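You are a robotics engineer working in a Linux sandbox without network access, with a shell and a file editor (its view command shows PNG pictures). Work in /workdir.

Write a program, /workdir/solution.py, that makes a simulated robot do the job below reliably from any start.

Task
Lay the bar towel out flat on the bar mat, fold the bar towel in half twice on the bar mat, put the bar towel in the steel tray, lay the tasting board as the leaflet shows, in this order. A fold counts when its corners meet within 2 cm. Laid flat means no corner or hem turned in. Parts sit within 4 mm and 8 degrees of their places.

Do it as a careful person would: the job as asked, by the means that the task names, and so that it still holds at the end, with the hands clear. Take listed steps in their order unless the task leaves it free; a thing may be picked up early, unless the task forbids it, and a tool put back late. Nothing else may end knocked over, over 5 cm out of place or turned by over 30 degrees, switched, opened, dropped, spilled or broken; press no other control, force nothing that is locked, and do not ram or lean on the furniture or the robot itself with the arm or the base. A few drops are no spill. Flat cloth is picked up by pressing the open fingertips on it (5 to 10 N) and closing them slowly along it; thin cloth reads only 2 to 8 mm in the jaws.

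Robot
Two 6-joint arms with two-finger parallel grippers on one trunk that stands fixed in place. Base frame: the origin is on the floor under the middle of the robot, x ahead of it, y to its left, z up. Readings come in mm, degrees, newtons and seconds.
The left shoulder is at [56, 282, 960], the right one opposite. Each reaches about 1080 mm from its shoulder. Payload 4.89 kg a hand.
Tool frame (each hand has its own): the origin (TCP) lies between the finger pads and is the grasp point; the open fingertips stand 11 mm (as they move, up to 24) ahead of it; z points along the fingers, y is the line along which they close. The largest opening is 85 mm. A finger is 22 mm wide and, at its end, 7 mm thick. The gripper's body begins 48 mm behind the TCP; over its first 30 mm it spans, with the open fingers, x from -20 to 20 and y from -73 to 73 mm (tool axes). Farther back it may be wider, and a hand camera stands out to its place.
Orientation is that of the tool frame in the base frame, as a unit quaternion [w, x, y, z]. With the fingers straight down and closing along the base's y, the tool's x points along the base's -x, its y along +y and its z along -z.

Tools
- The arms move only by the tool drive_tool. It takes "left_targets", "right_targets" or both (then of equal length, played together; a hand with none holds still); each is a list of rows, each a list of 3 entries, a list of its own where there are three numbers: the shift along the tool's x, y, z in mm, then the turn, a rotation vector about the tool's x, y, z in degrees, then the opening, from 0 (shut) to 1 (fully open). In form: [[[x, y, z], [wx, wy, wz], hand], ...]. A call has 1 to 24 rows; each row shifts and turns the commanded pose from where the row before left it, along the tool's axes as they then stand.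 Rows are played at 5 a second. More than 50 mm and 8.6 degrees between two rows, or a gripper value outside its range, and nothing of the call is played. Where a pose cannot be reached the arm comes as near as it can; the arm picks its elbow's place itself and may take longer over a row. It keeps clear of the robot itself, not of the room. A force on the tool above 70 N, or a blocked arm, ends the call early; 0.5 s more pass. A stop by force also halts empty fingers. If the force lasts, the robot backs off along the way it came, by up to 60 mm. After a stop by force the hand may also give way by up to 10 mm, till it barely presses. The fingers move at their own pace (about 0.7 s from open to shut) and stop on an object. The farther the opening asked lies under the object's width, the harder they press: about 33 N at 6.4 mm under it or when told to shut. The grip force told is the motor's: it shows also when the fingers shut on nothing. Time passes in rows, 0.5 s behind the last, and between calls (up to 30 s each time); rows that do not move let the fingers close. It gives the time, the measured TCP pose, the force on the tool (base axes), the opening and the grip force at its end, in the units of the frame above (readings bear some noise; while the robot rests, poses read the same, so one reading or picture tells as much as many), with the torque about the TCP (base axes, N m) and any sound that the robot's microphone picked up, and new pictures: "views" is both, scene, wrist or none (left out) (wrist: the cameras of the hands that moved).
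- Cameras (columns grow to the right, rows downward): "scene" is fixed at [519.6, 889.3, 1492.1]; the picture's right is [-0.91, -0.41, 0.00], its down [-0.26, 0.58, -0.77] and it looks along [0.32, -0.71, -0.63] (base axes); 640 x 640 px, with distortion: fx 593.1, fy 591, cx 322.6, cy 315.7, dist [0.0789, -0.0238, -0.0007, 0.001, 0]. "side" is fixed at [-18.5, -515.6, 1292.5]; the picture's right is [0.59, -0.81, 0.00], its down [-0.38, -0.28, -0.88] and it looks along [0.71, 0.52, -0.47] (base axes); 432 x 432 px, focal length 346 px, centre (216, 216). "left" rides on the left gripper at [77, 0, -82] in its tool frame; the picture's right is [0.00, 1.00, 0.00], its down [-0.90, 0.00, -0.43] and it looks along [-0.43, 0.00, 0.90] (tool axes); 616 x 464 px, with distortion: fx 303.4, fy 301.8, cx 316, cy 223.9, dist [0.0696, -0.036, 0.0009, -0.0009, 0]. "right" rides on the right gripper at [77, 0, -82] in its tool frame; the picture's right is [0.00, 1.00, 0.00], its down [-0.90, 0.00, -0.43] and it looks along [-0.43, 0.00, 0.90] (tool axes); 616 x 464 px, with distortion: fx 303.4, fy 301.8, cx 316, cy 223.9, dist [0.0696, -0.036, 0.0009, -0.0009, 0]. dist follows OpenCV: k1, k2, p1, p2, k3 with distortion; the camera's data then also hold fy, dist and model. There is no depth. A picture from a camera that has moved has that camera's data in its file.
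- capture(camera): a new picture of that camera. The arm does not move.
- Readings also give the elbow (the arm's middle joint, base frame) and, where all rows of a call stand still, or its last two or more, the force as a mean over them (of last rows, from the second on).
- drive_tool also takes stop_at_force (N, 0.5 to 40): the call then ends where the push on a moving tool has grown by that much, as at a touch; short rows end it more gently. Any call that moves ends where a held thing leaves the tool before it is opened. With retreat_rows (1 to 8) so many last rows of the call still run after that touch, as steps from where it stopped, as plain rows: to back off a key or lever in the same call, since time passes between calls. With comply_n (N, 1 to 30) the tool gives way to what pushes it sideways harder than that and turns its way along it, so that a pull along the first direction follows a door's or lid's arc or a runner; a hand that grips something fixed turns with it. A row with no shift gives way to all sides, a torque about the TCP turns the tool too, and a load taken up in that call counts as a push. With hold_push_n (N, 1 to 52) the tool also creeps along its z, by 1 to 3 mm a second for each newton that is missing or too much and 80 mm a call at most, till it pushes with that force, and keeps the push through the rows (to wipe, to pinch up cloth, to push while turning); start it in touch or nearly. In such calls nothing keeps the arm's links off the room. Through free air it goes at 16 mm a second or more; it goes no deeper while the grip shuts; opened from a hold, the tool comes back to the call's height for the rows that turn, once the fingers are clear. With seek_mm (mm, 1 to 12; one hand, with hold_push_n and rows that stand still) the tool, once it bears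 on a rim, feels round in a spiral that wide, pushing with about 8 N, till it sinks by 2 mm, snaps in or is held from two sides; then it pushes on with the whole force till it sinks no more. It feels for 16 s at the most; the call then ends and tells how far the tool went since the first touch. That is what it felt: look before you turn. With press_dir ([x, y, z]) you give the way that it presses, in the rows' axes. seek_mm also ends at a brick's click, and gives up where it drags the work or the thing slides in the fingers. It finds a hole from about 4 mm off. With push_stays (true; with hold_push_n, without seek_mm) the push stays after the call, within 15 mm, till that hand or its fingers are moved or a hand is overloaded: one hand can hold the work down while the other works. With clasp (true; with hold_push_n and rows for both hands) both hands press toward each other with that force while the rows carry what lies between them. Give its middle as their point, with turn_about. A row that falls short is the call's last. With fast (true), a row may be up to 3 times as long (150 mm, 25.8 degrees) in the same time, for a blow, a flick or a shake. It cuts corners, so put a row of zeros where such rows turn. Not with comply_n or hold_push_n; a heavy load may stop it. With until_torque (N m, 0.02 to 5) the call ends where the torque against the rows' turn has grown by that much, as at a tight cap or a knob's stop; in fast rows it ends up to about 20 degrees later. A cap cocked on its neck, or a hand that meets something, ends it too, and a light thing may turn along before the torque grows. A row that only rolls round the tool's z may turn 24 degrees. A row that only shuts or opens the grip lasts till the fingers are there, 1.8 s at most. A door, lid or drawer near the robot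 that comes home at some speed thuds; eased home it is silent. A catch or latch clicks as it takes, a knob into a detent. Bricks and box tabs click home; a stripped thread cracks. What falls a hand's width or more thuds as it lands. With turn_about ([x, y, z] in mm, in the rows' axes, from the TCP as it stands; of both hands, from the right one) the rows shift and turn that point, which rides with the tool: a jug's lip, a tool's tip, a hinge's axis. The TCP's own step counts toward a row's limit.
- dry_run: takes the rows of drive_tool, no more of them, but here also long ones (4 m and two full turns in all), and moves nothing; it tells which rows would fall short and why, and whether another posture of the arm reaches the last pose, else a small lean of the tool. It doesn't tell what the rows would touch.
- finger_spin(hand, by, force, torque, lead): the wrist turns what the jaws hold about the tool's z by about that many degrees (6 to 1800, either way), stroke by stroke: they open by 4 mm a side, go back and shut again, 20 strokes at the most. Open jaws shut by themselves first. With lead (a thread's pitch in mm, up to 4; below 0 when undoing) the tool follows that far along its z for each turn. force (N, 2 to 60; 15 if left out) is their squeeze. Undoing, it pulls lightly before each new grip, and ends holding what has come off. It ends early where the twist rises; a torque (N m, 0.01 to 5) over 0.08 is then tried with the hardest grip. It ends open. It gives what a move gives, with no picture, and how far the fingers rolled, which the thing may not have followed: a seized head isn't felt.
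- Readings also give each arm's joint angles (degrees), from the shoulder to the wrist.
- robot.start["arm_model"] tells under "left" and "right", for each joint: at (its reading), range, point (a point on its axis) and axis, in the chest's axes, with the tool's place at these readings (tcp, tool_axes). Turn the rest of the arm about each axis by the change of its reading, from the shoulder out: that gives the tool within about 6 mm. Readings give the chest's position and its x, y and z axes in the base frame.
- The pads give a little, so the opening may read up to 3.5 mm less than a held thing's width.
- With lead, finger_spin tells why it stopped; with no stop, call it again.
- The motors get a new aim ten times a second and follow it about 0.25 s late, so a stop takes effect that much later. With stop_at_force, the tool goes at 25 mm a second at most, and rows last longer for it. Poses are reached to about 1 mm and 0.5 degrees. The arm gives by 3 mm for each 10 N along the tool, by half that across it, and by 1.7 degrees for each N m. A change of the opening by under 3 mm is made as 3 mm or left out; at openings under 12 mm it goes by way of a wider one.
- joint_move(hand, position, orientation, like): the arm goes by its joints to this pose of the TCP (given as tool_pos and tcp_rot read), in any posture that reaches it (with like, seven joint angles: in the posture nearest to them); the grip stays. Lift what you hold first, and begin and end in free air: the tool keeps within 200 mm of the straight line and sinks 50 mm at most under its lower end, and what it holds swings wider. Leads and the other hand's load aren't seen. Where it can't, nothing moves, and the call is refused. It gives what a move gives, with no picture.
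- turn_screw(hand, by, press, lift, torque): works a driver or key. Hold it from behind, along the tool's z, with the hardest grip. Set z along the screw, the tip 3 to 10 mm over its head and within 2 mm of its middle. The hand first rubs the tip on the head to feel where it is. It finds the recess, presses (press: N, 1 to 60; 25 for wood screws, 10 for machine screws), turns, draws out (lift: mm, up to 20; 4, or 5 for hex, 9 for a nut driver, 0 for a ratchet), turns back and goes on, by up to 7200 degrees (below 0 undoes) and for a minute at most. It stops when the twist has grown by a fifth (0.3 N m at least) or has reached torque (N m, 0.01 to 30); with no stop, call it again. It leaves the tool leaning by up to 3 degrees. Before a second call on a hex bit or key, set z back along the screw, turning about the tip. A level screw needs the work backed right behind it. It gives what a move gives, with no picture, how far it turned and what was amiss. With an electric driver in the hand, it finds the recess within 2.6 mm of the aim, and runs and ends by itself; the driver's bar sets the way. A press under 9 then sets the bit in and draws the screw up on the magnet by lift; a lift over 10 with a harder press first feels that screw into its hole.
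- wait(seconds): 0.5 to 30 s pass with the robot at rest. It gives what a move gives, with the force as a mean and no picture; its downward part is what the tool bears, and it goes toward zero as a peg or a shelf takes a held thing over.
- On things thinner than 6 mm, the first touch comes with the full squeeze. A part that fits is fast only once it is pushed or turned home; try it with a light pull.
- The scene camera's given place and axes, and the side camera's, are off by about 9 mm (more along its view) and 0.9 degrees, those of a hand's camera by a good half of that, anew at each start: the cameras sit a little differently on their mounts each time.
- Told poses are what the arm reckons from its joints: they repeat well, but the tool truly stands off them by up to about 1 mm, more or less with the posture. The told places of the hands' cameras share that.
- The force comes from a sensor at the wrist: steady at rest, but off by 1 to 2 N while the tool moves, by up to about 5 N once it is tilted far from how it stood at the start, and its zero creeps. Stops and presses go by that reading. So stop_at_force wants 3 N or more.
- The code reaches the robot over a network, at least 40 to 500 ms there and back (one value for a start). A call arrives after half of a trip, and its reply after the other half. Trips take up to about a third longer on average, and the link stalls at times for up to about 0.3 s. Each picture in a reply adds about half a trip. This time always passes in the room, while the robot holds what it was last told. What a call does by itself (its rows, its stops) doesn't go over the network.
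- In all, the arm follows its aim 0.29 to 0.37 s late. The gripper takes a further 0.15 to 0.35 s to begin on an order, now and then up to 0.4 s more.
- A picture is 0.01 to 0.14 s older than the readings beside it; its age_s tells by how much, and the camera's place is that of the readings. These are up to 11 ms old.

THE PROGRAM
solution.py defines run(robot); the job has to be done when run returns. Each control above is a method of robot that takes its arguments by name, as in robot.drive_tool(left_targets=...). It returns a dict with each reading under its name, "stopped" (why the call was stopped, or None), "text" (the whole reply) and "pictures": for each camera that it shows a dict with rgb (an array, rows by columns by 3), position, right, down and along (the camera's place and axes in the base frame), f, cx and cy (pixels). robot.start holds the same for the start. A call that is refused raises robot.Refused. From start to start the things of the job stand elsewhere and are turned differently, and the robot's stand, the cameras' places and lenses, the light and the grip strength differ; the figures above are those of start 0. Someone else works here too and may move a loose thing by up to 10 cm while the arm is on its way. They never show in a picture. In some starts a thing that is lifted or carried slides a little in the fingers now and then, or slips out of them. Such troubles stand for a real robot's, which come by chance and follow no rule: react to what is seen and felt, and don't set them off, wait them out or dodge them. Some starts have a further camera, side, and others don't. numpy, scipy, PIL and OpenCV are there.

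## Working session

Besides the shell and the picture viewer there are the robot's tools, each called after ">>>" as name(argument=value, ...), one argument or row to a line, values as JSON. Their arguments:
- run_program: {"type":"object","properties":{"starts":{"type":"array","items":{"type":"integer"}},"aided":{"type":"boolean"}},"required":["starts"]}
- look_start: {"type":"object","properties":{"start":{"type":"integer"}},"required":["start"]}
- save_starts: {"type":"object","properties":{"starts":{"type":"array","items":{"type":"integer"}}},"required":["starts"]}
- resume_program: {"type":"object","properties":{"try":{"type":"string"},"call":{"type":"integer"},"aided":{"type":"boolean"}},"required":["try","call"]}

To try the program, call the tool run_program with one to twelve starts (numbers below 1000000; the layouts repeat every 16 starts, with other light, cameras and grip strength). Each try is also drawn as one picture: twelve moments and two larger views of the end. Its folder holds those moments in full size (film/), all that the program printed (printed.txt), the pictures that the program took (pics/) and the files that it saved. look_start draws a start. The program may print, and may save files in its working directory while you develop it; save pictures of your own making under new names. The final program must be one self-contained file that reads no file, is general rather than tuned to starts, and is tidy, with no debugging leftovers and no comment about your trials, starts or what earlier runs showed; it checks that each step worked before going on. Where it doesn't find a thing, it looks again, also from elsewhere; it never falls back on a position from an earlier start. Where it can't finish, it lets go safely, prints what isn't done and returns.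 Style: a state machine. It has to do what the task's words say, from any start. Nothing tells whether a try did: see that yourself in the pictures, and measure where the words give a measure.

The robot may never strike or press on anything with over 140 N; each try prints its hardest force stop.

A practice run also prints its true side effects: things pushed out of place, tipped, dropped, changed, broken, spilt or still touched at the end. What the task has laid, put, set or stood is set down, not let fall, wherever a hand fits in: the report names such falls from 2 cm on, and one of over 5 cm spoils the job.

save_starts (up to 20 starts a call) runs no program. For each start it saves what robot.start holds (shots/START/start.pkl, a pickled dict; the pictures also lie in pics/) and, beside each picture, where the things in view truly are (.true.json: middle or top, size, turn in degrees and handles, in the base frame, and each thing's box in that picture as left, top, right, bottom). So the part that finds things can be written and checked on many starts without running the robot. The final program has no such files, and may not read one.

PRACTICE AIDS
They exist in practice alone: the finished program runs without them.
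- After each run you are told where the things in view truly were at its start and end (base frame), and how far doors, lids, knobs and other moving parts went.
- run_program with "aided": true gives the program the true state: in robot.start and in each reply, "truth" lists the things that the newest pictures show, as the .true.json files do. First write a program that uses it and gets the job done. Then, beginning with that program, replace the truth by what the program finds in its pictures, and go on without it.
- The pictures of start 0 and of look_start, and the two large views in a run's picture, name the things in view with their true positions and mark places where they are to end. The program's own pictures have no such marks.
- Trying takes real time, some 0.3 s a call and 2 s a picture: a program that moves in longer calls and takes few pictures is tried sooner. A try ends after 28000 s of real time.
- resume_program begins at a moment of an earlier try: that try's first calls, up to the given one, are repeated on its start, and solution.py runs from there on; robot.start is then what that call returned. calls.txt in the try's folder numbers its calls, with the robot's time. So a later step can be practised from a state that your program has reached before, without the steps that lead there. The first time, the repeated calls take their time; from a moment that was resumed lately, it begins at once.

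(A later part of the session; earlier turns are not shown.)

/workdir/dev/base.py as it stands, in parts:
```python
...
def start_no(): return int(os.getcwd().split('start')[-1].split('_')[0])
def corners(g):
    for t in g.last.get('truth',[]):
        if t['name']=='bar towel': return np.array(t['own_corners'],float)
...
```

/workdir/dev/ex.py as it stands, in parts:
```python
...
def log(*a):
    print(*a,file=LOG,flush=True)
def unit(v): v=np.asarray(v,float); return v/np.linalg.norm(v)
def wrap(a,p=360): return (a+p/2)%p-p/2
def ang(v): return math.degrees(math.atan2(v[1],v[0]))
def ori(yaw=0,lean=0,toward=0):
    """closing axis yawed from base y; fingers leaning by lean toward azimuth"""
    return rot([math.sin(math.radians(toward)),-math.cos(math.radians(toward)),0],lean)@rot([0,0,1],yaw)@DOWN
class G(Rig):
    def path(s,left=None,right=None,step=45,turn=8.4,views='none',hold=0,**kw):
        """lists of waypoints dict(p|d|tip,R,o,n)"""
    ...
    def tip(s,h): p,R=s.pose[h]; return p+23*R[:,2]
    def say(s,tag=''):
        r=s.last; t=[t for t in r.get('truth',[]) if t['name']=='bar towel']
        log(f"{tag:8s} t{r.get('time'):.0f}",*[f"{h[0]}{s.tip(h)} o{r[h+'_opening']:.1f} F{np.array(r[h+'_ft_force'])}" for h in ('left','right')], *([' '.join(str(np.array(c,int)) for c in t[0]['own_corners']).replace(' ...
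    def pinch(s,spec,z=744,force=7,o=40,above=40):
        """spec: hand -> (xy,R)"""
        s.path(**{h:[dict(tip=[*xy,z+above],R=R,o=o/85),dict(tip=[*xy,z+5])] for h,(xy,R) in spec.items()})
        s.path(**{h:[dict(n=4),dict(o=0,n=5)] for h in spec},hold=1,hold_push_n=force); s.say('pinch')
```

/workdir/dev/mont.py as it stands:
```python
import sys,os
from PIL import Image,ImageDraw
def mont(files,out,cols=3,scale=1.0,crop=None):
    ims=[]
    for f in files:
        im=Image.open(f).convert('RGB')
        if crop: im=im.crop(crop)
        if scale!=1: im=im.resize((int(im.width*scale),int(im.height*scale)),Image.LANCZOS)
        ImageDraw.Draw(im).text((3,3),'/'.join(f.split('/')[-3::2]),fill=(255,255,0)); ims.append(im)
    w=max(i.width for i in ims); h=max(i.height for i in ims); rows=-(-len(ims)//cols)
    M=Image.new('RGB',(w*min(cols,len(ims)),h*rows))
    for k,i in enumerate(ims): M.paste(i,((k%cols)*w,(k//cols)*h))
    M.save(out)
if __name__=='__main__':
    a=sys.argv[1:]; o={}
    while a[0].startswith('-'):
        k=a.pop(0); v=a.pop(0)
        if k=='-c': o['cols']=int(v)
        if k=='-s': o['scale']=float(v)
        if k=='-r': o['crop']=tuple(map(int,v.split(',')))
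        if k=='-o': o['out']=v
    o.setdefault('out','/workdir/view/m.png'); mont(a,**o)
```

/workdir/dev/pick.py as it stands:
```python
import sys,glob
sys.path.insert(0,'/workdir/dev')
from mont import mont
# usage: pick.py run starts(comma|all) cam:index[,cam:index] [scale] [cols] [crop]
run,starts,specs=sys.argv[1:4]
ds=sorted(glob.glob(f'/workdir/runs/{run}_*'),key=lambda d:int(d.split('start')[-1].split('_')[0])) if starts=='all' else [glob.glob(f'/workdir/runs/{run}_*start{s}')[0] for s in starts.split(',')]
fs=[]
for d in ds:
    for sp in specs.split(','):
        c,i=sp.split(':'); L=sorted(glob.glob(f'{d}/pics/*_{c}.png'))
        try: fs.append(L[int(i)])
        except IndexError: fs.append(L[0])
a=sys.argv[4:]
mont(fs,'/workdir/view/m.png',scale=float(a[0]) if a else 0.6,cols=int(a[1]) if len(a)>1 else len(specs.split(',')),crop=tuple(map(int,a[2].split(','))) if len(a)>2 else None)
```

View /workdir/view/m.png

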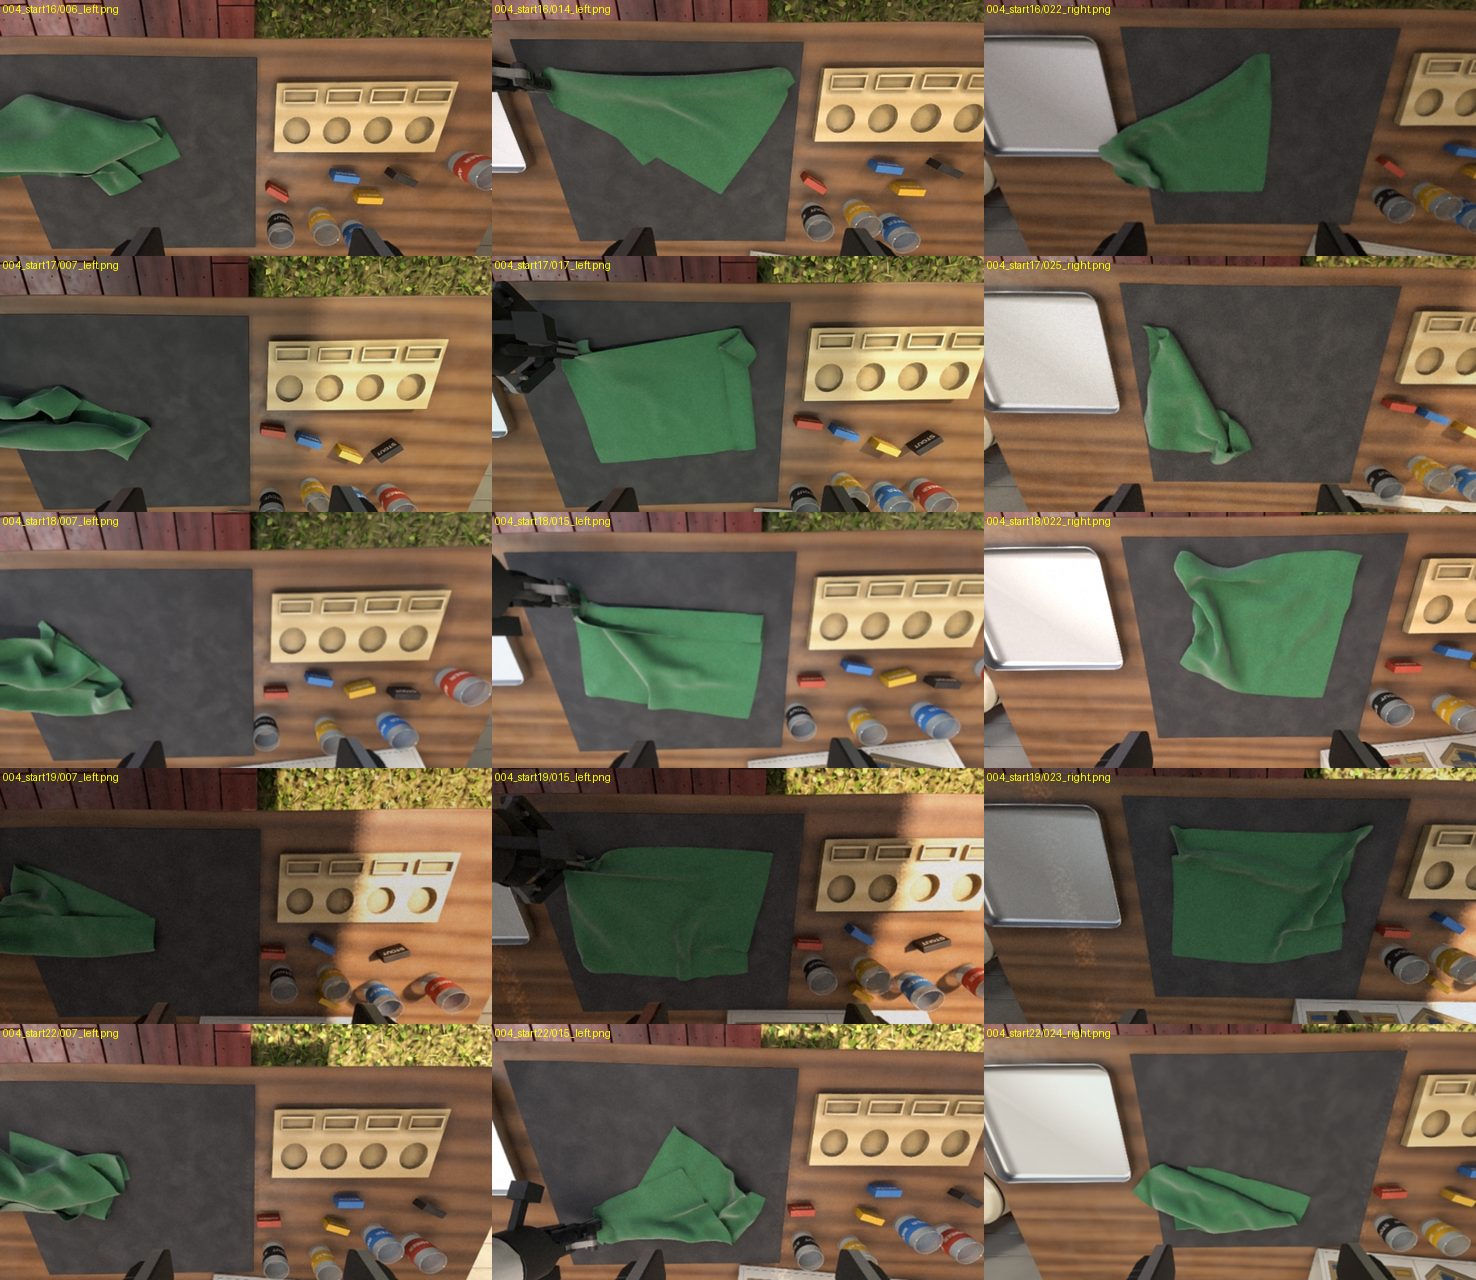

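```bash
cd /workdir; cat >> dev/ex.py <<'E'

def held(g,h): return g.last[h+'_opening']>0.6
def aided_flat(g):
    g.path(left=dict(p=[560,330,1050]),right=dict(p=[850,-285,900]))
    for i in range(3):
        g.pinch({'right':([884+4*i,-292],ori(0))},z=740,o=45+5*i)
        g.path(right=dict(d=[0,0,80]))
        if held(g,'right'): break
    Rl=ori(-45,62,-45)
    g.path(right=[dict(tip=[830,-270,1050]),dict(tip=[725,-100,1215])],left=[dict(p=[560,200,950],R=Rl),dict(p=[590,60,900])],hold=6,views='wrist'); g.say('hang')
    for i in range(3):
        c=corners(g); p=c[1]+unit(g.tip('right')-c[1])*16-8*Rl[:,2]
        g.path(left=dict(p=p-Rl[:,2]*70,o=0.7),hold=2,views='wrist')
        c=corners(g); p=c[1]+unit(g.tip('right')-c[1])*16-8*Rl[:,2]
        g.path(left=[dict(p=p),dict(o=0,n=3)],hold=3,views='wrist'); g.say('airgrip')
        if held(g,'left'): break
    g.path(left=[dict(tip=[780,60,900],R=ori(-70,30,-60)),dict(tip=[900,165,1000],R=ori(-90,15,-30))],right=[dict(tip=[780,-150,1100]),dict(tip=[900,-165,1000],R=ori(0,15,30))]); g.say('diag')
    g.path(left=dict(d=[0,40,0]),right=dict(d=[0,-40,0]),stop_at_force=3,step=5); g.say('taut')
    yy=(g.tip('left')[1]-g.tip('right')[1])/2-5
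    g.path(left=[dict(tip=[900,yy,960]),dict(tip=[680,yy,752])],right=[dict(tip=[900,-yy,960]),dict(tip=[680,-yy,752])],step=28); g.say('W')
    g.path(right=[dict(o=0.5,n=3),dict(n=2),dict(d=[0,0,60]),dict(p=[720,-120,1050],R=ori(),o=1)],views='wrist'); g.say('Wlook')
    for i in range(3):
        c=corners(g); k=2; u=unit((c[1]-c[k])[:2]); v=unit((c[3]-c[k])[:2]); v=unit(v-u*(u@v)); O=45+8*i
        yr=wrap(ang(u)-90,180)
        g.pinch({'right':(c[k,:2]+u*(O/2+12)+v*(10+3*i),ori(yr))},o=O)
        g.path(right=dict(d=[0,0,50]))
        if held(g,'right'): break
    g.path(left=[dict(d=[0,0,120]),dict(tip=[900,110,1030],R=ori(-90,20,-20))],right=[dict(d=[0,0,70]),dict(tip=[900,-110,1030],R=ori(0,20,20))]); g.say('edge')
    g.path(left=dict(d=[0,50,0]),right=dict(d=[0,-50,0]),stop_at_force=3,step=5); g.say('taut')
    yy=(g.tip('left')[1]-g.tip('right')[1])/2-4
    g.path(left=[dict(tip=[935,yy,1000]),dict(tip=[720,yy,790],R=ori(-90,20,-20)),dict(tip=[660,yy,750],R=ori(-90,25,0))],right=[dict(tip=[935,-yy,1000]),dict(tip=[720,-yy,790],R=ori(0,10,20)),dict(tip=[660,-yy,749],R=ori())],step=28); g.say('laid')
    g.path(right=[dict(n=3),dict(o=O/85,d=[0,-O/2,0],n=6)],hold_push_n=5)
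    g.path(left=[dict(o=0.4,n=3),dict(d=[0,0,60]),dict(p=[640,260,1000],R=ori(),o=1)],right=[dict(d=[0,0,20]),dict(d=[0,0,60]),dict(p=[740,-70,1050],R=ori(),o=1)],views='wrist'); g.say('look')
E
cat > solution.py <<'E'
import sys,os,time
sys.path.insert(0,'/workdir/dev')
from ex import *
def run(robot):
    g=G(robot); t0=time.time(); S=start_no(); rng=np.random.default_rng(S)
    aided_flat(g); log('real',time.time()-t0)
    for it in range(6):
        c=corners(g); O=float(rng.choice([35,45,55])); F=float(rng.choice([4,7,12])); n=int(rng.choice([4,10])); kind=('P2','P1')[int(rng.random()<0.3)]
        spec={}
        for h,k,o,w in (('left',0,3,1),('right',3,0,2)):
            u=np.array([0,-1. if h=='left' else 1.]); v=np.array([-1.,0])
            if c[k,0]<830 or abs(c[k,1])<90 or c[k,0]>950: continue
            if kind=='P2': spec[h]=(c[k,:2]+u*(O/2+11)+v*10,ori(0),k)
            else: spec[h]=(c[k,:2]+v*(O/2+11)+u*12,ori(-90 if h=='left' else 90),k)
        if not spec: break
        g.path(**{h:[dict(tip=[*xy,790],R=R,o=O/85),dict(tip=[*xy,749])] for h,(xy,R,k) in spec.items()},views='wrist')
        g.path(**{h:[dict(n=4),dict(o=0,n=n)] for h in spec},hold=2,hold_push_n=F); o1={h:g.last[h+'_opening'] for h in spec}; z1={h:g.tip(h)[2] for h in spec}
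        r=g.path(**{h:dict(d=[-10,0,45],n=3) for h in spec},views='wrist'); c2=corners(g); o2={h:g.last[h+'_opening'] for h in spec}
        g.path(**{h:dict(tip=[*xy,748],n=3) for h,(xy,R,k) in spec.items()})
        g.path(**{h:[dict(n=3),dict(o=O/85,n=6)] for h in spec},hold=1,hold_push_n=5)
        g.path(**{h:dict(d=[0,0,50],n=2) for h in spec}); c3=corners(g)
        for h,(xy,R,k) in spec.items(): log('TEST',it,h[0],kind,'O',O,'F',F,'n',n,'z%.1f'%z1[h],'o',o1[h],o2[h],'lift',c2[k]-c[k],'after',c3[k]-c[k])
    log('real',time.time()-t0)
E
```

```text
(no output)
```

>>> run_program(
  starts=[24,25,26,27,28,29,30,31,32,33],
  aided=true,
)

```text
start 24: the program ran to its end; ended at 64 s after 19 calls; force stops 0; side effects: none; picture: runs/005_start24/film.png
truly, at the start (base frame, mm): bar towel middle [945.0, -341.0, 761.0], its own corners [[885.0, -362.0, 741.0], [950.0, -431.0, 759.0], [985.0, -422.0, 744.0], [872.0, -274.0, 741.0]], 20% lying open; bar mat top [800.0, -10.0, 744.0], turned -90.0 degrees; towel tray top [725.0, -375.0, 744.0], turned -90.0 degrees; yellow taster glass middle [902.0, 334.0, 776.0], turned -111.0 degrees; yellow name block middle [793.0, 395.0, 756.0], turned -84.0 degrees; red taster glass middle [935.0, 518.0, 776.0], turned -68.0 degrees; red name block middle [787.0, 236.0, 756.0], turned -101.0 degrees; black taster glass middle [944.0, 226.0, 776.0], turned -124.0 degrees; black name block middle [898.0, 432.0, 756.0], turned -110.0 degrees; blue taster glass middle [967.0, 418.0, 776.0], turned -104.0 degrees; blue name block middle [838.0, 288.0, 756.0], turned -87.0 degrees; steel tray middle [725.0, -375.0, 751.0], turned -90.0 degrees; tasting board middle [705.0, 370.0, 755.0], turned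 -90.0 degrees
truly, at the end (base frame, mm): bar towel middle [694.0, -66.0, 754.0], its own corners [[757.0, -93.0, 767.0], [650.0, 119.0, 745.0], [697.0, -150.0, 749.0], [790.0, -111.0, 747.0]], 31% lying open; bar mat top [800.0, -10.0, 744.0], turned -90.0 degrees; towel tray top [725.0, -375.0, 744.0], turned -90.0 degrees; yellow taster glass middle [902.0, 334.0, 776.0], turned -111.0 degrees; yellow name block middle [793.0, 395.0, 756.0], turned -84.0 degrees; red taster glass middle [935.0, 518.0, 776.0], turned -68.0 degrees; red name block middle [787.0, 236.0, 756.0], turned -101.0 degrees; black taster glass middle [944.0, 226.0, 776.0], turned -124.0 degrees; black name block middle [898.0, 432.0, 756.0], turned -110.0 degrees; blue taster glass middle [967.0, 418.0, 776.0], turned -104.0 degrees; blue name block middle [838.0, 288.0, 756.0], turned -87.0 degrees; tasting board middle [705.0, 370.0, 755.0], turned -90.0 degrees; steel tray middle [725.0, -375.0, 751.0], turned -90.0 degrees

start 25: the program ran to its end; ended at 87 s after 21 calls; force stops 0; side effects: none; picture: runs/005_start25/film.png
truly, at the start (base frame, mm): bar towel middle [945.0, -341.0, 761.0], its own corners [[885.0, -362.0, 741.0], [950.0, -431.0, 759.0], [985.0, -422.0, 744.0], [872.0, -274.0, 741.0]], 20% lying open; bar mat top [800.0, -10.0, 744.0], turned -90.0 degrees; towel tray top [725.0, -375.0, 744.0], turned -90.0 degrees; yellow taster glass middle [965.0, 345.0, 776.0], turned -90.0 degrees; yellow name block middle [889.0, 340.0, 756.0], turned -70.0 degrees; red taster glass middle [944.0, 523.0, 776.0], turned -81.0 degrees; red name block middle [803.0, 252.0, 756.0], turned -75.0 degrees; black taster glass middle [879.0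, 237.0, 776.0], turned -52.0 degrees; black name block middle [890.0, 406.0, 756.0], turned -126.0 degrees; blue taster glass middle [970.0, 414.0, 776.0], turned -100.0 degrees; blue name block middle [818.0, 314.0, 756.0], turned -124.0 degrees; tasting board middle [705.0, 370.0, 755.0], turned -90.0 degrees; steel tray middle [725.0, -375.0, 751.0], turned -90.0 degrees
truly, at the end (base frame, mm): bar towel middle [699.0, -65.0, 755.0], its own corners [[737.0, -124.0, 775.0], [689.0, 114.0, 749.0], [669.0, -152.0, 754.0], [805.0, -153.0, 782.0]], 31% lying open; bar mat top [800.0, -10.0, 744.0], turned -90.0 degrees; towel tray top [725.0, -375.0, 744.0], turned -90.0 degrees; yellow taster glass middle [965.0, 345.0, 776.0], turned -90.0 degrees; yellow name block middle [889.0, 340.0, 756.0], turned -70.0 degrees; red taster glass middle [944.0, 523.0, 776.0], turned -81.0 degrees; red name block middle [803.0, 252.0, 756.0], turned -75.0 degrees; black taster glass middle [879.0, 237.0, 776.0], turned -52.0 degrees; black name block middle [890.0, 406.0, 756.0], turned -126.0 degrees; blue taster glass middle [970.0, 414.0, 776.0], turned -100.0 degrees; blue name block middle [818.0, 314.0, 756.0], turned -124.0 degrees; tasting board middle [705.0, 370.0, 755.0], turned -90.0 degrees; steel tray middle [725.0, -375.0, 751.0], turned -90.0 degrees

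start 26: the program ran to its end; ended at 84 s after 23 calls; force stops 0; side effects: none; picture: runs/005_start26/film.png
truly, at the start (base frame, mm): bar towel middle [945.0, -341.0, 761.0], its own corners [[885.0, -362.0, 741.0], [950.0, -431.0, 759.0], [985.0, -422.0, 744.0], [872.0, -274.0, 741.0]], 20% lying open; bar mat top [800.0, -10.0, 744.0], turned -90.0 degrees; towel tray top [725.0, -375.0, 744.0], turned -90.0 degrees; yellow taster glass middle [900.0, 346.0, 776.0], turned -101.0 degrees; yellow name block middle [801.0, 421.0, 756.0], turned -84.0 degrees; red taster glass middle [908.0, 506.0, 776.0], turned -63.0 degrees; red name block middle [789.0, 228.0, 756.0], turned -92.0 degrees; black taster glass middle [902.0, 275.0, 776.0], turned -85.0 degrees; black name block middle [835.0, 509.0, 756.0], turned -66.0 degrees; blue taster glass middle [881.0, 413.0, 776.0], turned -88.0 degrees; blue name block middle [801.0, 350.0, 756.0], turned -64.0 degrees; tasting board middle [705.0, 370.0, 755.0], turned -90.0 degrees; steel tray middle [725.0, -375.0, 751.0], turned -90.0 degrees
truly, at the end (base frame, mm): bar towel middle [729.0, -161.0, 759.0], its own corners [[771.0, -163.0, 750.0], [841.0, -152.0, 745.0], [808.0, -101.0, 767.0], [754.0, -161.0, 751.0]], 25% lying open; bar mat top [800.0, -10.0, 744.0], turned -90.0 degrees; towel tray top [725.0, -375.0, 744.0], turned -90.0 degrees; yellow taster glass middle [900.0, 346.0, 776.0], turned -101.0 degrees; yellow name block middle [801.0, 421.0, 756.0], turned -84.0 degrees; red taster glass middle [908.0, 506.0, 776.0], turned -63.0 degrees; red name block middle [789.0, 228.0, 756.0], turned -92.0 degrees; black taster glass middle [902.0, 275.0, 776.0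], turned -85.0 degrees; black name block middle [835.0, 509.0, 756.0], turned -66.0 degrees; blue taster glass middle [881.0, 413.0, 776.0], turned -88.0 degrees; blue name block middle [801.0, 350.0, 756.0], turned -64.0 degrees; tasting board middle [705.0, 370.0, 755.0], turned -90.0 degrees; steel tray middle [725.0, -375.0, 751.0], turned -90.0 degrees

start 27: the program ran to its end; ended at 70 s after 19 calls; force stops 0; side effects: none; picture: runs/005_start27/film.png
truly, at the start (base frame, mm): bar towel middle [945.0, -341.0, 761.0], its own corners [[885.0, -362.0, 741.0], [950.0, -431.0, 759.0], [985.0, -422.0, 744.0], [872.0, -274.0, 741.0]], 20% lying open; bar mat top [800.0, -10.0, 744.0], turned -90.0 degrees; towel tray top [725.0, -375.0, 744.0], turned -90.0 degrees; yellow taster glass middle [890.0, 323.0, 776.0], turned -86.0 degrees; yellow name block middle [952.0, 323.0, 756.0], turned -68.0 degrees; red taster glass middle [838.0, 567.0, 776.0], turned -100.0 degrees; red name block middle [809.0, 259.0, 756.0], turned -129.0 degrees; black taster glass middle [875.0, 251.0, 776.0], turned -87.0 degrees; black name block middle [826.0, 446.0, 756.0], turned -64.0 degrees; blue taster glass middle [918.0, 409.0, 776.0], turned -62.0 degrees; blue name block middle [930.0, 240.0, 756.0], turned -91.0 degrees; steel tray middle [725.0, -375.0, 751.0], turned -90.0 degrees
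truly, at the end (base frame, mm): bar towel middle [683.0, -54.0, 754.0], its own corners [[736.0, -93.0, 763.0], [656.0, 132.0, 745.0], [667.0, -168.0, 757.0], [796.0, -138.0, 745.0]], 31% lying open; bar mat top [800.0, -10.0, 744.0], turned -90.0 degrees; towel tray top [725.0, -375.0, 744.0], turned -90.0 degrees; yellow taster glass middle [890.0, 323.0, 776.0], turned -86.0 degrees; yellow name block middle [952.0, 323.0, 756.0], turned -68.0 degrees; red taster glass middle [838.0, 567.0, 776.0], turned -100.0 degrees; red name block middle [809.0, 259.0, 756.0], turned -129.0 degrees; black taster glass middle [875.0, 251.0, 776.0], turned -87.0 degrees; black name block middle [826.0, 446.0, 756.0], turned -64.0 degrees; blue taster glass middle [918.0, 409.0, 776.0], turned -62.0 degrees; blue name block middle [930.0, 240.0, 756.0], turned -91.0 degrees; tasting board middle [705.0, 370.0, 755.0], turned -90.0 degrees; steel tray middle [725.0, -375.0, 751.0], turned -90.0 degrees

start 28: the program ran to its end; ended at 76 s after 19 calls; force stops 0; side effects: none; picture: runs/005_start28/film.png
truly, at the start (base frame, mm): bar towel middle [945.0, -341.0, 761.0], its own corners [[885.0, -362.0, 741.0], [950.0, -431.0, 759.0], [985.0, -422.0, 744.0], [872.0, -274.0, 741.0]], 20% lying open; bar mat top [800.0, -10.0, 744.0], turned -90.0 degrees; towel tray top [725.0, -375.0, 744.0], turned -90.0 degrees; yellow taster glass middle [892.0, 340.0, 776.0], turned -98.0 degrees; yellow name block middle [812.0, 401.0, 756.0], turned -74.0 degrees; red taster glass middle [899.0, 512.0, 776.0], turned -95.0 degrees; red name block middle [799.0, 268.0, 756.0], turned -97.0 degrees; black taster glass middle [901.0, 228.0, 776.0],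 turned -100.0 degrees; black name block middle [821.0, 512.0, 756.0], turned -83.0 degrees; blue taster glass middle [916.0, 428.0, 776.0], turned -101.0 degrees; blue name block middle [801.0, 337.0, 756.0], turned -89.0 degrees; steel tray middle [725.0, -375.0, 751.0], turned -90.0 degrees; tasting board middle [705.0, 370.0, 755.0], turned -90.0 degrees
truly, at the end (base frame, mm): bar towel middle [702.0, -53.0, 755.0], its own corners [[726.0, -44.0, 772.0], [672.0, 133.0, 745.0], [665.0, -166.0, 767.0], [792.0, -128.0, 745.0]], 33% lying open; bar mat top [800.0, -10.0, 744.0], turned -90.0 degrees; towel tray top [725.0, -375.0, 744.0], turned -90.0 degrees; yellow taster glass middle [892.0, 340.0, 776.0], turned -98.0 degrees; yellow name block middle [812.0, 401.0, 756.0], turned -74.0 degrees; red taster glass middle [899.0, 512.0, 776.0], turned -95.0 degrees; red name block middle [799.0, 268.0, 756.0], turned -97.0 degrees; black taster glass middle [901.0, 228.0, 776.0], turned -100.0 degrees; black name block middle [821.0, 512.0, 756.0], turned -83.0 degrees; blue taster glass middle [916.0, 428.0, 776.0], turned -101.0 degrees; blue name block middle [801.0, 337.0, 756.0], turned -89.0 degrees; tasting board middle [705.0, 370.0, 755.0], turned -90.0 degrees; steel tray middle [725.0, -375.0, 751.0], turned -90.0 degrees

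start 29: the program ran to its end; ended at 104 s after 28 calls; force stops 0; side effects: none; picture: runs/005_start29/film.png
truly, at the start (base frame, mm): bar towel middle [945.0, -341.0, 761.0], its own corners [[885.0, -362.0, 741.0], [950.0, -431.0, 759.0], [985.0, -422.0, 744.0], [872.0, -274.0, 741.0]], 20% lying open; bar mat top [800.0, -10.0, 744.0], turned -90.0 degrees; towel tray top [725.0, -375.0, 744.0], turned -90.0 degrees; yellow taster glass middle [900.0, 335.0, 776.0], turned -126.0 degrees; yellow name block middle [820.0, 411.0, 756.0], turned -96.0 degrees; red taster glass middle [930.0, 533.0, 776.0], turned -77.0 degrees; red name block middle [791.0, 242.0, 756.0], turned -110.0 degrees; black taster glass middle [901.0, 232.0, 776.0], turned -109.0 degrees; black name block middle [945.0, 445.0, 756.0], turned -102.0 degrees; blue taster glass middle [892.0, 411.0, 776.0], turned -95.0 degrees; blue name block middle [806.0, 337.0, 756.0], turned -87.0 degrees; tasting board middle [705.0, 370.0, 755.0], turned -90.0 degrees; steel tray middle [725.0, -375.0, 751.0], turned -90.0 degrees
truly, at the end (base frame, mm): bar towel middle [744.0, -54.0, 748.0], its own corners [[906.0, 77.0, 745.0], [654.0, 121.0, 754.0], [585.0, -187.0, 743.0], [829.0, -174.0, 745.0]], 86% lying open; bar mat top [800.0, -10.0, 744.0], turned -90.0 degrees; towel tray top [725.0, -375.0, 744.0], turned -90.0 degrees; yellow taster glass middle [900.0, 335.0, 776.0], turned -126.0 degrees; yellow name block middle [820.0, 411.0, 756.0], turned -96.0 degrees; red taster glass middle [930.0, 533.0, 776.0], turned -77.0 degrees; red name block middle [791.0, 242.0, 756.0], turned -110.0 degrees; black taster glass middle [901.0, 232.0, 776.0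], turned -109.0 degrees; black name block middle [945.0, 445.0, 756.0], turned -102.0 degrees; blue taster glass middle [892.0, 411.0, 776.0], turned -95.0 degrees; blue name block middle [806.0, 337.0, 756.0], turned -87.0 degrees; steel tray middle [725.0, -375.0, 751.0], turned -90.0 degrees; tasting board middle [705.0, 370.0, 755.0], turned -90.0 degrees; wheat beer can middle [1145.0, -182.0, 797.0], turned -88.0 degrees; wheat beer can middle [1145.0, -100.0, 797.0], turned -105.0 degrees; amber beer can middle [1145.0, -264.0, 797.0], turned -71.0 degrees

start 30: the program ran to its end; ended at 196 s after 57 calls; force stops 0; side effects: none; picture: runs/005_start30/film.png
truly, at the start (base frame, mm): bar towel middle [945.0, -341.0, 761.0], its own corners [[885.0, -362.0, 741.0], [950.0, -431.0, 759.0], [985.0, -422.0, 744.0], [872.0, -274.0, 741.0]], 20% lying open; bar mat top [800.0, -10.0, 744.0], turned -90.0 degrees; towel tray top [725.0, -375.0, 744.0], turned -90.0 degrees; yellow taster glass middle [914.0, 320.0, 776.0], turned -91.0 degrees; yellow name block middle [810.0, 396.0, 756.0], turned -79.0 degrees; red taster glass middle [912.0, 545.0, 776.0], turned -81.0 degrees; red name block middle [857.0, 290.0, 756.0], turned -104.0 degrees; black taster glass middle [921.0, 257.0, 776.0], turned -91.0 degrees; black name block middle [795.0, 516.0, 756.0], turned -79.0 degrees; blue taster glass middle [911.0, 400.0, 776.0], turned -94.0 degrees; blue name block middle [808.0, 289.0, 756.0], turned -110.0 degrees; tasting board middle [705.0, 370.0, 755.0], turned -90.0 degrees; steel tray middle [725.0, -375.0, 751.0], turned -90.0 degrees
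truly, at the end (base frame, mm): bar towel middle [753.0, -1.0, 749.0], its own corners [[856.0, 146.0, 745.0], [729.0, 133.0, 753.0], [746.0, -162.0, 757.0], [827.0, -76.0, 745.0]], 63% lying open; bar mat top [800.0, -10.0, 744.0], turned -90.0 degrees; towel tray top [725.0, -375.0, 744.0], turned -90.0 degrees; yellow taster glass middle [914.0, 320.0, 776.0], turned -91.0 degrees; yellow name block middle [810.0, 396.0, 756.0], turned -79.0 degrees; red taster glass middle [912.0, 545.0, 776.0], turned -81.0 degrees; red name block middle [857.0, 290.0, 756.0], turned -104.0 degrees; black taster glass middle [921.0, 257.0, 776.0], turned -91.0 degrees; black name block middle [795.0, 516.0, 756.0], turned -79.0 degrees; blue taster glass middle [911.0, 400.0, 776.0], turned -94.0 degrees; blue name block middle [808.0, 289.0, 756.0], turned -110.0 degrees; tasting board middle [705.0, 370.0, 755.0], turned -90.0 degrees; wheat beer can middle [1145.0, -100.0, 797.0], turned -105.0 degrees; steel tray middle [725.0, -375.0, 751.0], turned -90.0 degrees; wheat beer can middle [1145.0, -182.0, 797.0], turned -88.0 degrees; leaflet middle [1097.0, 377.0, 873.0], turned -79.0 degrees

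start 31: the program ran to its end; ended at 71 s after 19 calls; force stops 0; side effects: none; picture: runs/005_start31/film.png
truly, at the start (base frame, mm): bar towel middle [945.0, -341.0, 761.0], its own corners [[885.0, -362.0, 741.0], [950.0, -431.0, 759.0], [985.0, -422.0, 744.0], [872.0, -274.0, 741.0]], 20% lying open; bar mat top [800.0, -10.0, 744.0], turned -90.0 degrees; towel tray top [725.0, -375.0, 744.0], turned -90.0 degrees; yellow taster glass middle [975.0, 332.0, 776.0], turned -84.0 degrees; yellow name block middle [953.0, 400.0, 756.0], turned -77.0 degrees; red taster glass middle [845.0, 563.0, 776.0], turned -105.0 degrees; red name block middle [809.0, 262.0, 756.0], turned -86.0 degrees; black taster glass middle [932.0, 251.0, 776.0], turned -113.0 degrees; black name block middle [798.0, 485.0, 756.0], turned -99.0 degrees; blue taster glass middle [881.0, 442.0, 776.0], turned -103.0 degrees; blue name block middle [873.0, 365.0, 756.0], turned -89.0 degrees; tasting board middle [705.0, 370.0, 755.0], turned -90.0 degrees; steel tray middle [725.0, -375.0, 751.0], turned -90.0 degrees
truly, at the end (base frame, mm): bar towel middle [695.0, -72.0, 754.0], its own corners [[744.0, -108.0, 761.0], [669.0, 121.0, 747.0], [672.0, -156.0, 766.0], [801.0, -149.0, 746.0]], 33% lying open; bar mat top [800.0, -10.0, 744.0], turned -90.0 degrees; towel tray top [725.0, -375.0, 744.0], turned -90.0 degrees; yellow taster glass middle [975.0, 332.0, 776.0], turned -84.0 degrees; yellow name block middle [953.0, 400.0, 756.0], turned -77.0 degrees; red taster glass middle [845.0, 563.0, 776.0], turned -105.0 degrees; red name block middle [809.0, 262.0, 756.0], turned -86.0 degrees; black taster glass middle [932.0, 251.0, 776.0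], turned -113.0 degrees; black name block middle [798.0, 485.0, 756.0], turned -99.0 degrees; blue taster glass middle [881.0, 442.0, 776.0], turned -103.0 degrees; blue name block middle [873.0, 365.0, 756.0], turned -89.0 degrees; tasting board middle [705.0, 370.0, 755.0], turned -90.0 degrees; steel tray middle [725.0, -375.0, 751.0], turned -90.0 degrees

start 32: the program ran to its end; ended at 62 s after 19 calls; force stops 0; side effects: none; picture: runs/005_start32/film.png
truly, at the start (base frame, mm): bar towel middle [945.0, -341.0, 761.0], its own corners [[885.0, -362.0, 741.0], [950.0, -431.0, 759.0], [985.0, -422.0, 744.0], [872.0, -274.0, 741.0]], 20% lying open; bar mat top [800.0, -10.0, 744.0], turned -90.0 degrees; towel tray top [725.0, -375.0, 744.0], turned -90.0 degrees; yellow taster glass middle [897.0, 330.0, 776.0], turned -69.0 degrees; yellow name block middle [850.0, 413.0, 756.0], turned -92.0 degrees; red taster glass middle [783.0, 565.0, 776.0], turned -75.0 degrees; red name block middle [839.0, 244.0, 756.0], turned -122.0 degrees; black taster glass middle [905.0, 250.0, 776.0], turned -104.0 degrees; black name block middle [809.0, 465.0, 756.0], turned -112.0 degrees; blue taster glass middle [928.0, 400.0, 776.0], turned -86.0 degrees; blue name block middle [807.0, 364.0, 756.0], turned -97.0 degrees; steel tray middle [725.0, -375.0, 751.0], turned -90.0 degrees
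truly, at the end (base frame, mm): bar towel middle [730.0, -41.0, 749.0], its own corners [[751.0, -103.0, 754.0], [661.0, 127.0, 745.0], [904.0, 18.0, 745.0], [824.0, -143.0, 745.0]], 63% lying open; bar mat top [800.0, -10.0, 744.0], turned -90.0 degrees; towel tray top [725.0, -375.0, 744.0], turned -90.0 degrees; yellow taster glass middle [897.0, 330.0, 776.0], turned -69.0 degrees; yellow name block middle [850.0, 413.0, 756.0], turned -92.0 degrees; red taster glass middle [783.0, 565.0, 776.0], turned -75.0 degrees; red name block middle [839.0, 244.0, 756.0], turned -122.0 degrees; black taster glass middle [905.0, 250.0, 776.0], turned -104.0 degrees; black name block middle [809.0, 465.0, 756.0], turned -112.0 degrees; blue taster glass middle [928.0, 400.0, 776.0], turned -86.0 degrees; blue name block middle [807.0, 364.0, 756.0], turned -97.0 degrees; tasting board middle [705.0, 370.0, 755.0], turned -90.0 degrees; steel tray middle [725.0, -375.0, 751.0], turned -90.0 degrees

start 33: the program ran to its end; ended at 64 s after 21 calls; force stops 0; side effects: none; picture: runs/005_start33/film.png
truly, at the start (base frame, mm): bar towel middle [945.0, -341.0, 761.0], its own corners [[885.0, -362.0, 741.0], [950.0, -431.0, 759.0], [985.0, -422.0, 744.0], [872.0, -274.0, 741.0]], 20% lying open; bar mat top [800.0, -10.0, 744.0], turned -90.0 degrees; towel tray top [725.0, -375.0, 744.0], turned -90.0 degrees; yellow taster glass middle [930.0, 329.0, 776.0], turned -81.0 degrees; yellow name block middle [849.0, 390.0, 756.0], turned -112.0 degrees; red taster glass middle [944.0, 486.0, 776.0], turned -79.0 degrees; red name block middle [800.0, 247.0, 756.0], turned -99.0 degrees; black taster glass middle [954.0, 247.0, 776.0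], turned -100.0 degrees; black name block middle [843.0, 460.0, 756.0], turned -49.0 degrees; blue taster glass middle [951.0, 413.0, 776.0], turned -109.0 degrees; blue name block middle [820.0, 312.0, 756.0], turned -109.0 degrees; steel tray middle [725.0, -375.0, 751.0], turned -90.0 degrees
truly, at the end (base frame, mm): bar towel middle [717.0, -43.0, 749.0], its own corners [[770.0, -134.0, 753.0], [710.0, 102.0, 746.0], [858.0, 37.0, 745.0], [824.0, -97.0, 750.0]], 51% lying open; bar mat top [800.0, -10.0, 744.0], turned -90.0 degrees; towel tray top [725.0, -375.0, 744.0], turned -90.0 degrees; yellow taster glass middle [930.0, 329.0, 776.0], turned -81.0 degrees; yellow name block middle [849.0, 390.0, 756.0], turned -112.0 degrees; red taster glass middle [944.0, 486.0, 776.0], turned -79.0 degrees; red name block middle [800.0, 247.0, 756.0], turned -99.0 degrees; black taster glass middle [954.0, 247.0, 776.0], turned -100.0 degrees; black name block middle [843.0, 460.0, 756.0], turned -49.0 degrees; blue taster glass middle [951.0, 413.0, 776.0], turned -109.0 degrees; blue name block middle [820.0, 312.0, 756.0], turned -109.0 degrees; tasting board middle [705.0, 370.0, 755.0], turned -90.0 degrees; steel tray middle [725.0, -375.0, 751.0], turned -90.0 degrees
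```

```bash
cd /workdir; cat runs/005*/log.txt | grep TEST | sed -E 's/\. / /g;s/\.\]/]/g;s/\.0 / /g; s/ +/ /g' | cut -c6- | sort -k3,3 -k5,5n -k7,7n; grep -h real runs/005*/log.txt | tr '\n' ' '; python3 dev/pick.py 005 all right:2,right:3 0.62 4 0,0,616,330
```

```text
0 l P1 O 35 F 4 n 10 z747.2 o 2.4 2.4 lift [-29 0 30] after [ 3 -1 0]
0 r P1 O 35 F 4 n 10 z746.7 o 2.4 2.4 lift [-33 -2 28] after [-28 6 0]
2 l P1 O 35 F 12 n 4 z746.5 o 2.4 2.4 lift [-35 0 23] after [-3 2 0]
2 r P1 O 35 F 12 n 4 z746.3 o 3.2 2.4 lift [-21 24 5] after [-18 23 0]
3 l P2 O 35 F 4 n 4 z746.9 o 2.8 2.8 lift [-13 -16 34] after [ 11 -12 0]
4 l P2 O 35 F 4 n 4 z746.9 o 2 2 lift [ -6 -19 35] after [5 1 0]
4 r P2 O 35 F 4 n 4 z747.7 o 2.8 2.8 lift [-2 24 14] after [ 6 12 0]
1 l P2 O 45 F 7 n 10 z747.1 o 6.4 4.4 lift [ -8 -19 36] after [ 6 -8 0]
5 l P2 O 45 F 7 n 4 z746.4 o 2 2 lift [ -6 -24 35] after [2 1 0]
5 r P2 O 45 F 7 n 4 z748.7 o 2.8 2.8 lift [-8 28 9] after [-14 22 0]
0 r P2 O 55 F 4 n 10 z747 o 4.5 4 lift [-6 33 21] after [-1 29 -8]
real 439.37260127067566 real 439.372754573822 real 555.4724853038788 real 555.4726302623749 real 565.5000824928284 real 565.5002264976501 real 466.37860655784607 real 466.3787820339203 real 530.8236014842987 real 530.8241448402405 real 511.5261461734772 real 635.3872532844543 real 563.0579035282135 real 1199.69975233078 real 478.49008226394653 real 478.4902276992798 real 433.4902067184448 real 433.49123215675354 real 424.913859128952 real 424.9140315055847 
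```

View /workdir/view/m.png

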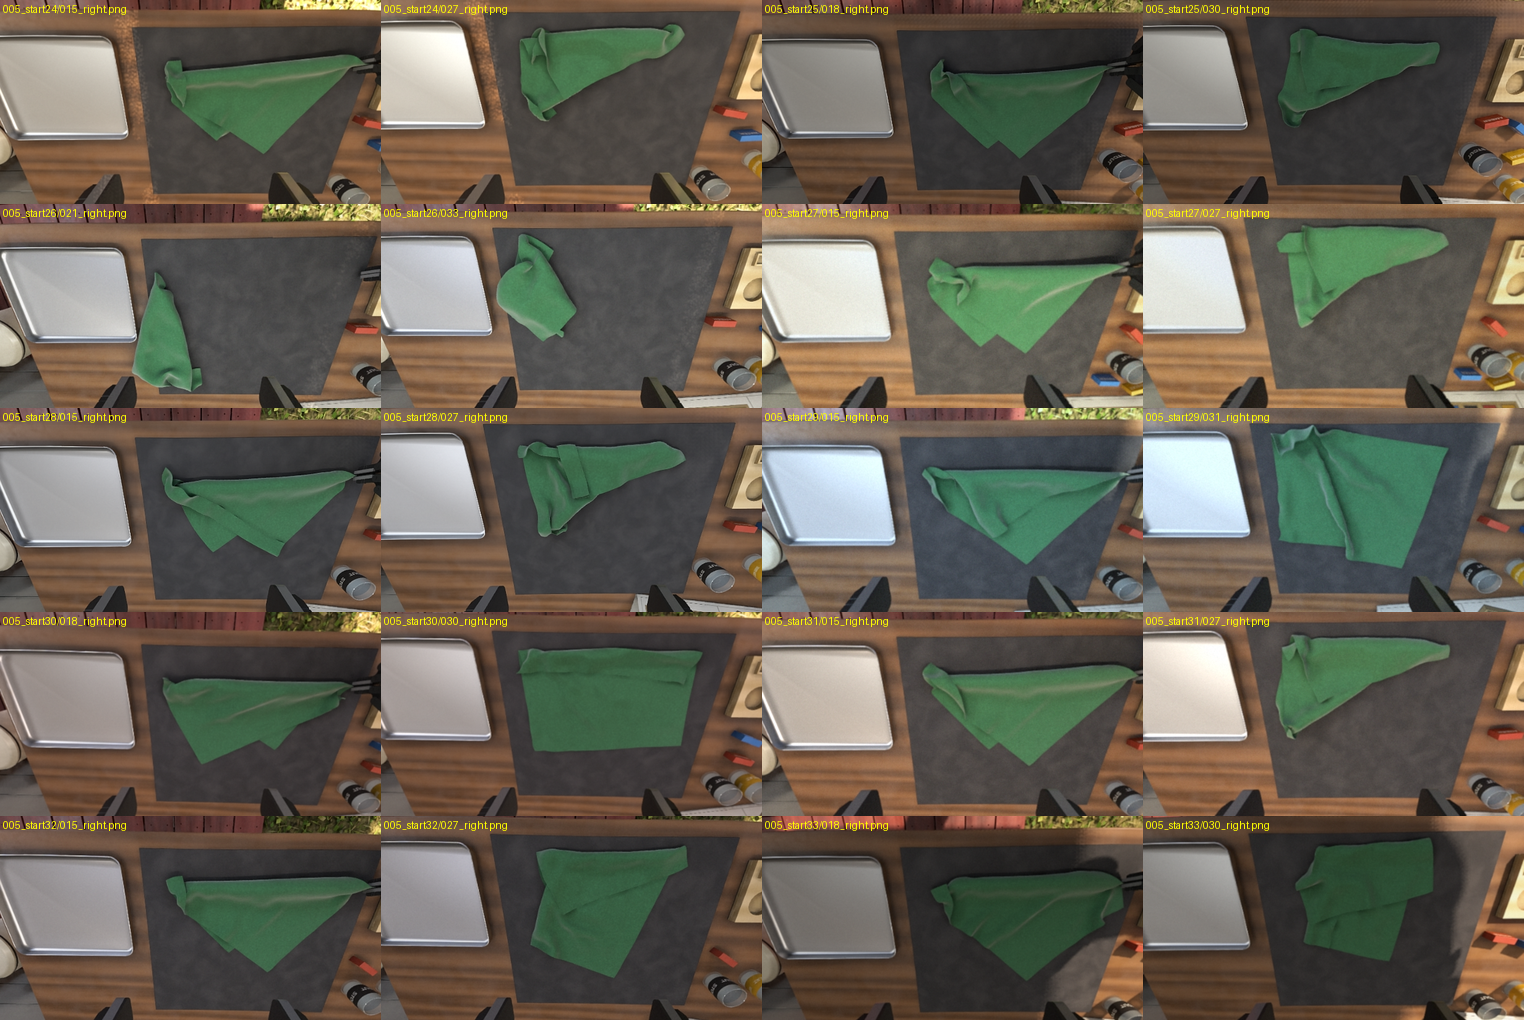

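```bash
cd /workdir; grep -E '^look' runs/005_start30/log.txt | cut -c1-250; sed -n 20,26p runs/005_start30/calls.txt; cat >> dev/ex.py <<'E'

def run_no(): return int(os.path.basename(os.getcwd()).split('_')[0])
def grab2(g,pts,O=35,tail=8,v0=4,F=6,z=744):
    """pts: hand -> (corner xy, u along edge, v into cloth)"""
    R={h:ori(wrap(ang(u)-90,180)) for h,(c,u,v) in pts.items()}
    g.path(**{h:[dict(tip=[*(c+u*(O/2+tail)+v*v0),z+45],R=R[h],o=O/85),dict(tip=[*(c+u*(O/2+tail)+v*v0),z+5])] for h,(c,u,v) in pts.items()},views='wrist')
    g.path(**{h:[dict(n=3),dict(o=0,n=6,d=[*(u*O/2),0])] for h,(c,u,v) in pts.items()},hold=2,hold_push_n=F); g.say('pinch')
def drop2(g,us,O=35,F=4,extra=0):
    g.path(**{h:[dict(n=3),dict(o=O/85,n=6,d=[*(-u*(O/2+extra)),0])] for h,u in us.items()},hold=1,hold_push_n=F); g.say('reverse')
    g.path(**{h:dict(d=[0,0,60],n=2) for h in us},views='wrist')
def look(g):
    g.path(left=dict(p=[640,260,1000],R=ori(),o=1),right=dict(p=[740,-50,1050],R=ori(),o=1),views='wrist'); g.say('look')
def far_pts(g):
    c=corners(g); far=np.argsort(-c[:,0])[:2]; l,r=sorted(far,key=lambda i:-c[i,1]); u=unit((c[r]-c[l])[:2]); v=np.array([u[1],-u[0]]); v=v if v[0]<0 else -v
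    return {'left':(c[l,:2],u,v),'right':(c[r,:2],-u,v)}
E
cat > solution.py <<'E'
import sys,os,time
sys.path.insert(0,'/workdir/dev')
from ex import *
def run(robot):
    g=G(robot); t0=time.time(); V=run_no()%2; v0=(3,9)[V]; log('v0',v0)
    g.path(right=dict(d=[0,-60,0]))
    grab2(g,far_pts(g),v0=v0)
    yy=np.linalg.norm(g.tip('left')-g.tip('right'))/2
    both=lambda L:dict(left=[dict(tip=[x,yy-10,z],R=ori()) for x,z in L],right=[dict(tip=[x,-yy-10,z],R=ori()) for x,z in L])
    g.path(**both([(840,850),(740,1020),(640,1020)]),hold=2,views='both'); g.say('hang')
    g.path(**both([(650,990),(850,790),(905,749)]),step=25,views='wrist'); g.say('laid')
    U={'left':np.array([0,-1.]),'right':np.array([0,1.])}
    drop2(g,U); look(g)
    c=corners(g); xn=np.sort(c[:,0])[:2].mean(); xf=np.sort(c[:,0])[2:].mean()
    g.path(right=dict(d=[0,-60,0]))
    grab2(g,far_pts(g),v0=v0)
    l,r=g.tip('left'),g.tip('right'); m=(xn+xf)/2; H=(xf-xn)/2
    arc=[(m+H*math.cos(a),749+0.8*H*math.sin(a)) for a in np.radians([30,60,90,120,150])]+[(xn+v0,752)]
    g.path(left=[dict(tip=[x,l[1],z],n=2) for x,z in arc],right=[dict(tip=[x,r[1],z],n=2) for x,z in arc],views='both'); g.say('folded')
    drop2(g,U); look(g)
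    log('real',time.time()-t0)
E
```

```text
look     t80 l[638. 258. 977.] o85.2 F[ 0.  0. -0.] r[ 740.  -69. 1027.] o85.2 F[-0.  1.  0.] [832 163 745] [700 130 753] [ 682 -187 756] [ 850 -170 745] 0.79 760.0
20 75.5 s drive_tool
21 79.5 s drive_tool
22 82.8 s drive_tool
23 92.1 s drive_tool
24 93.3 s drive_tool
25 94.7 s drive_tool
26 97.5 s drive_tool
```

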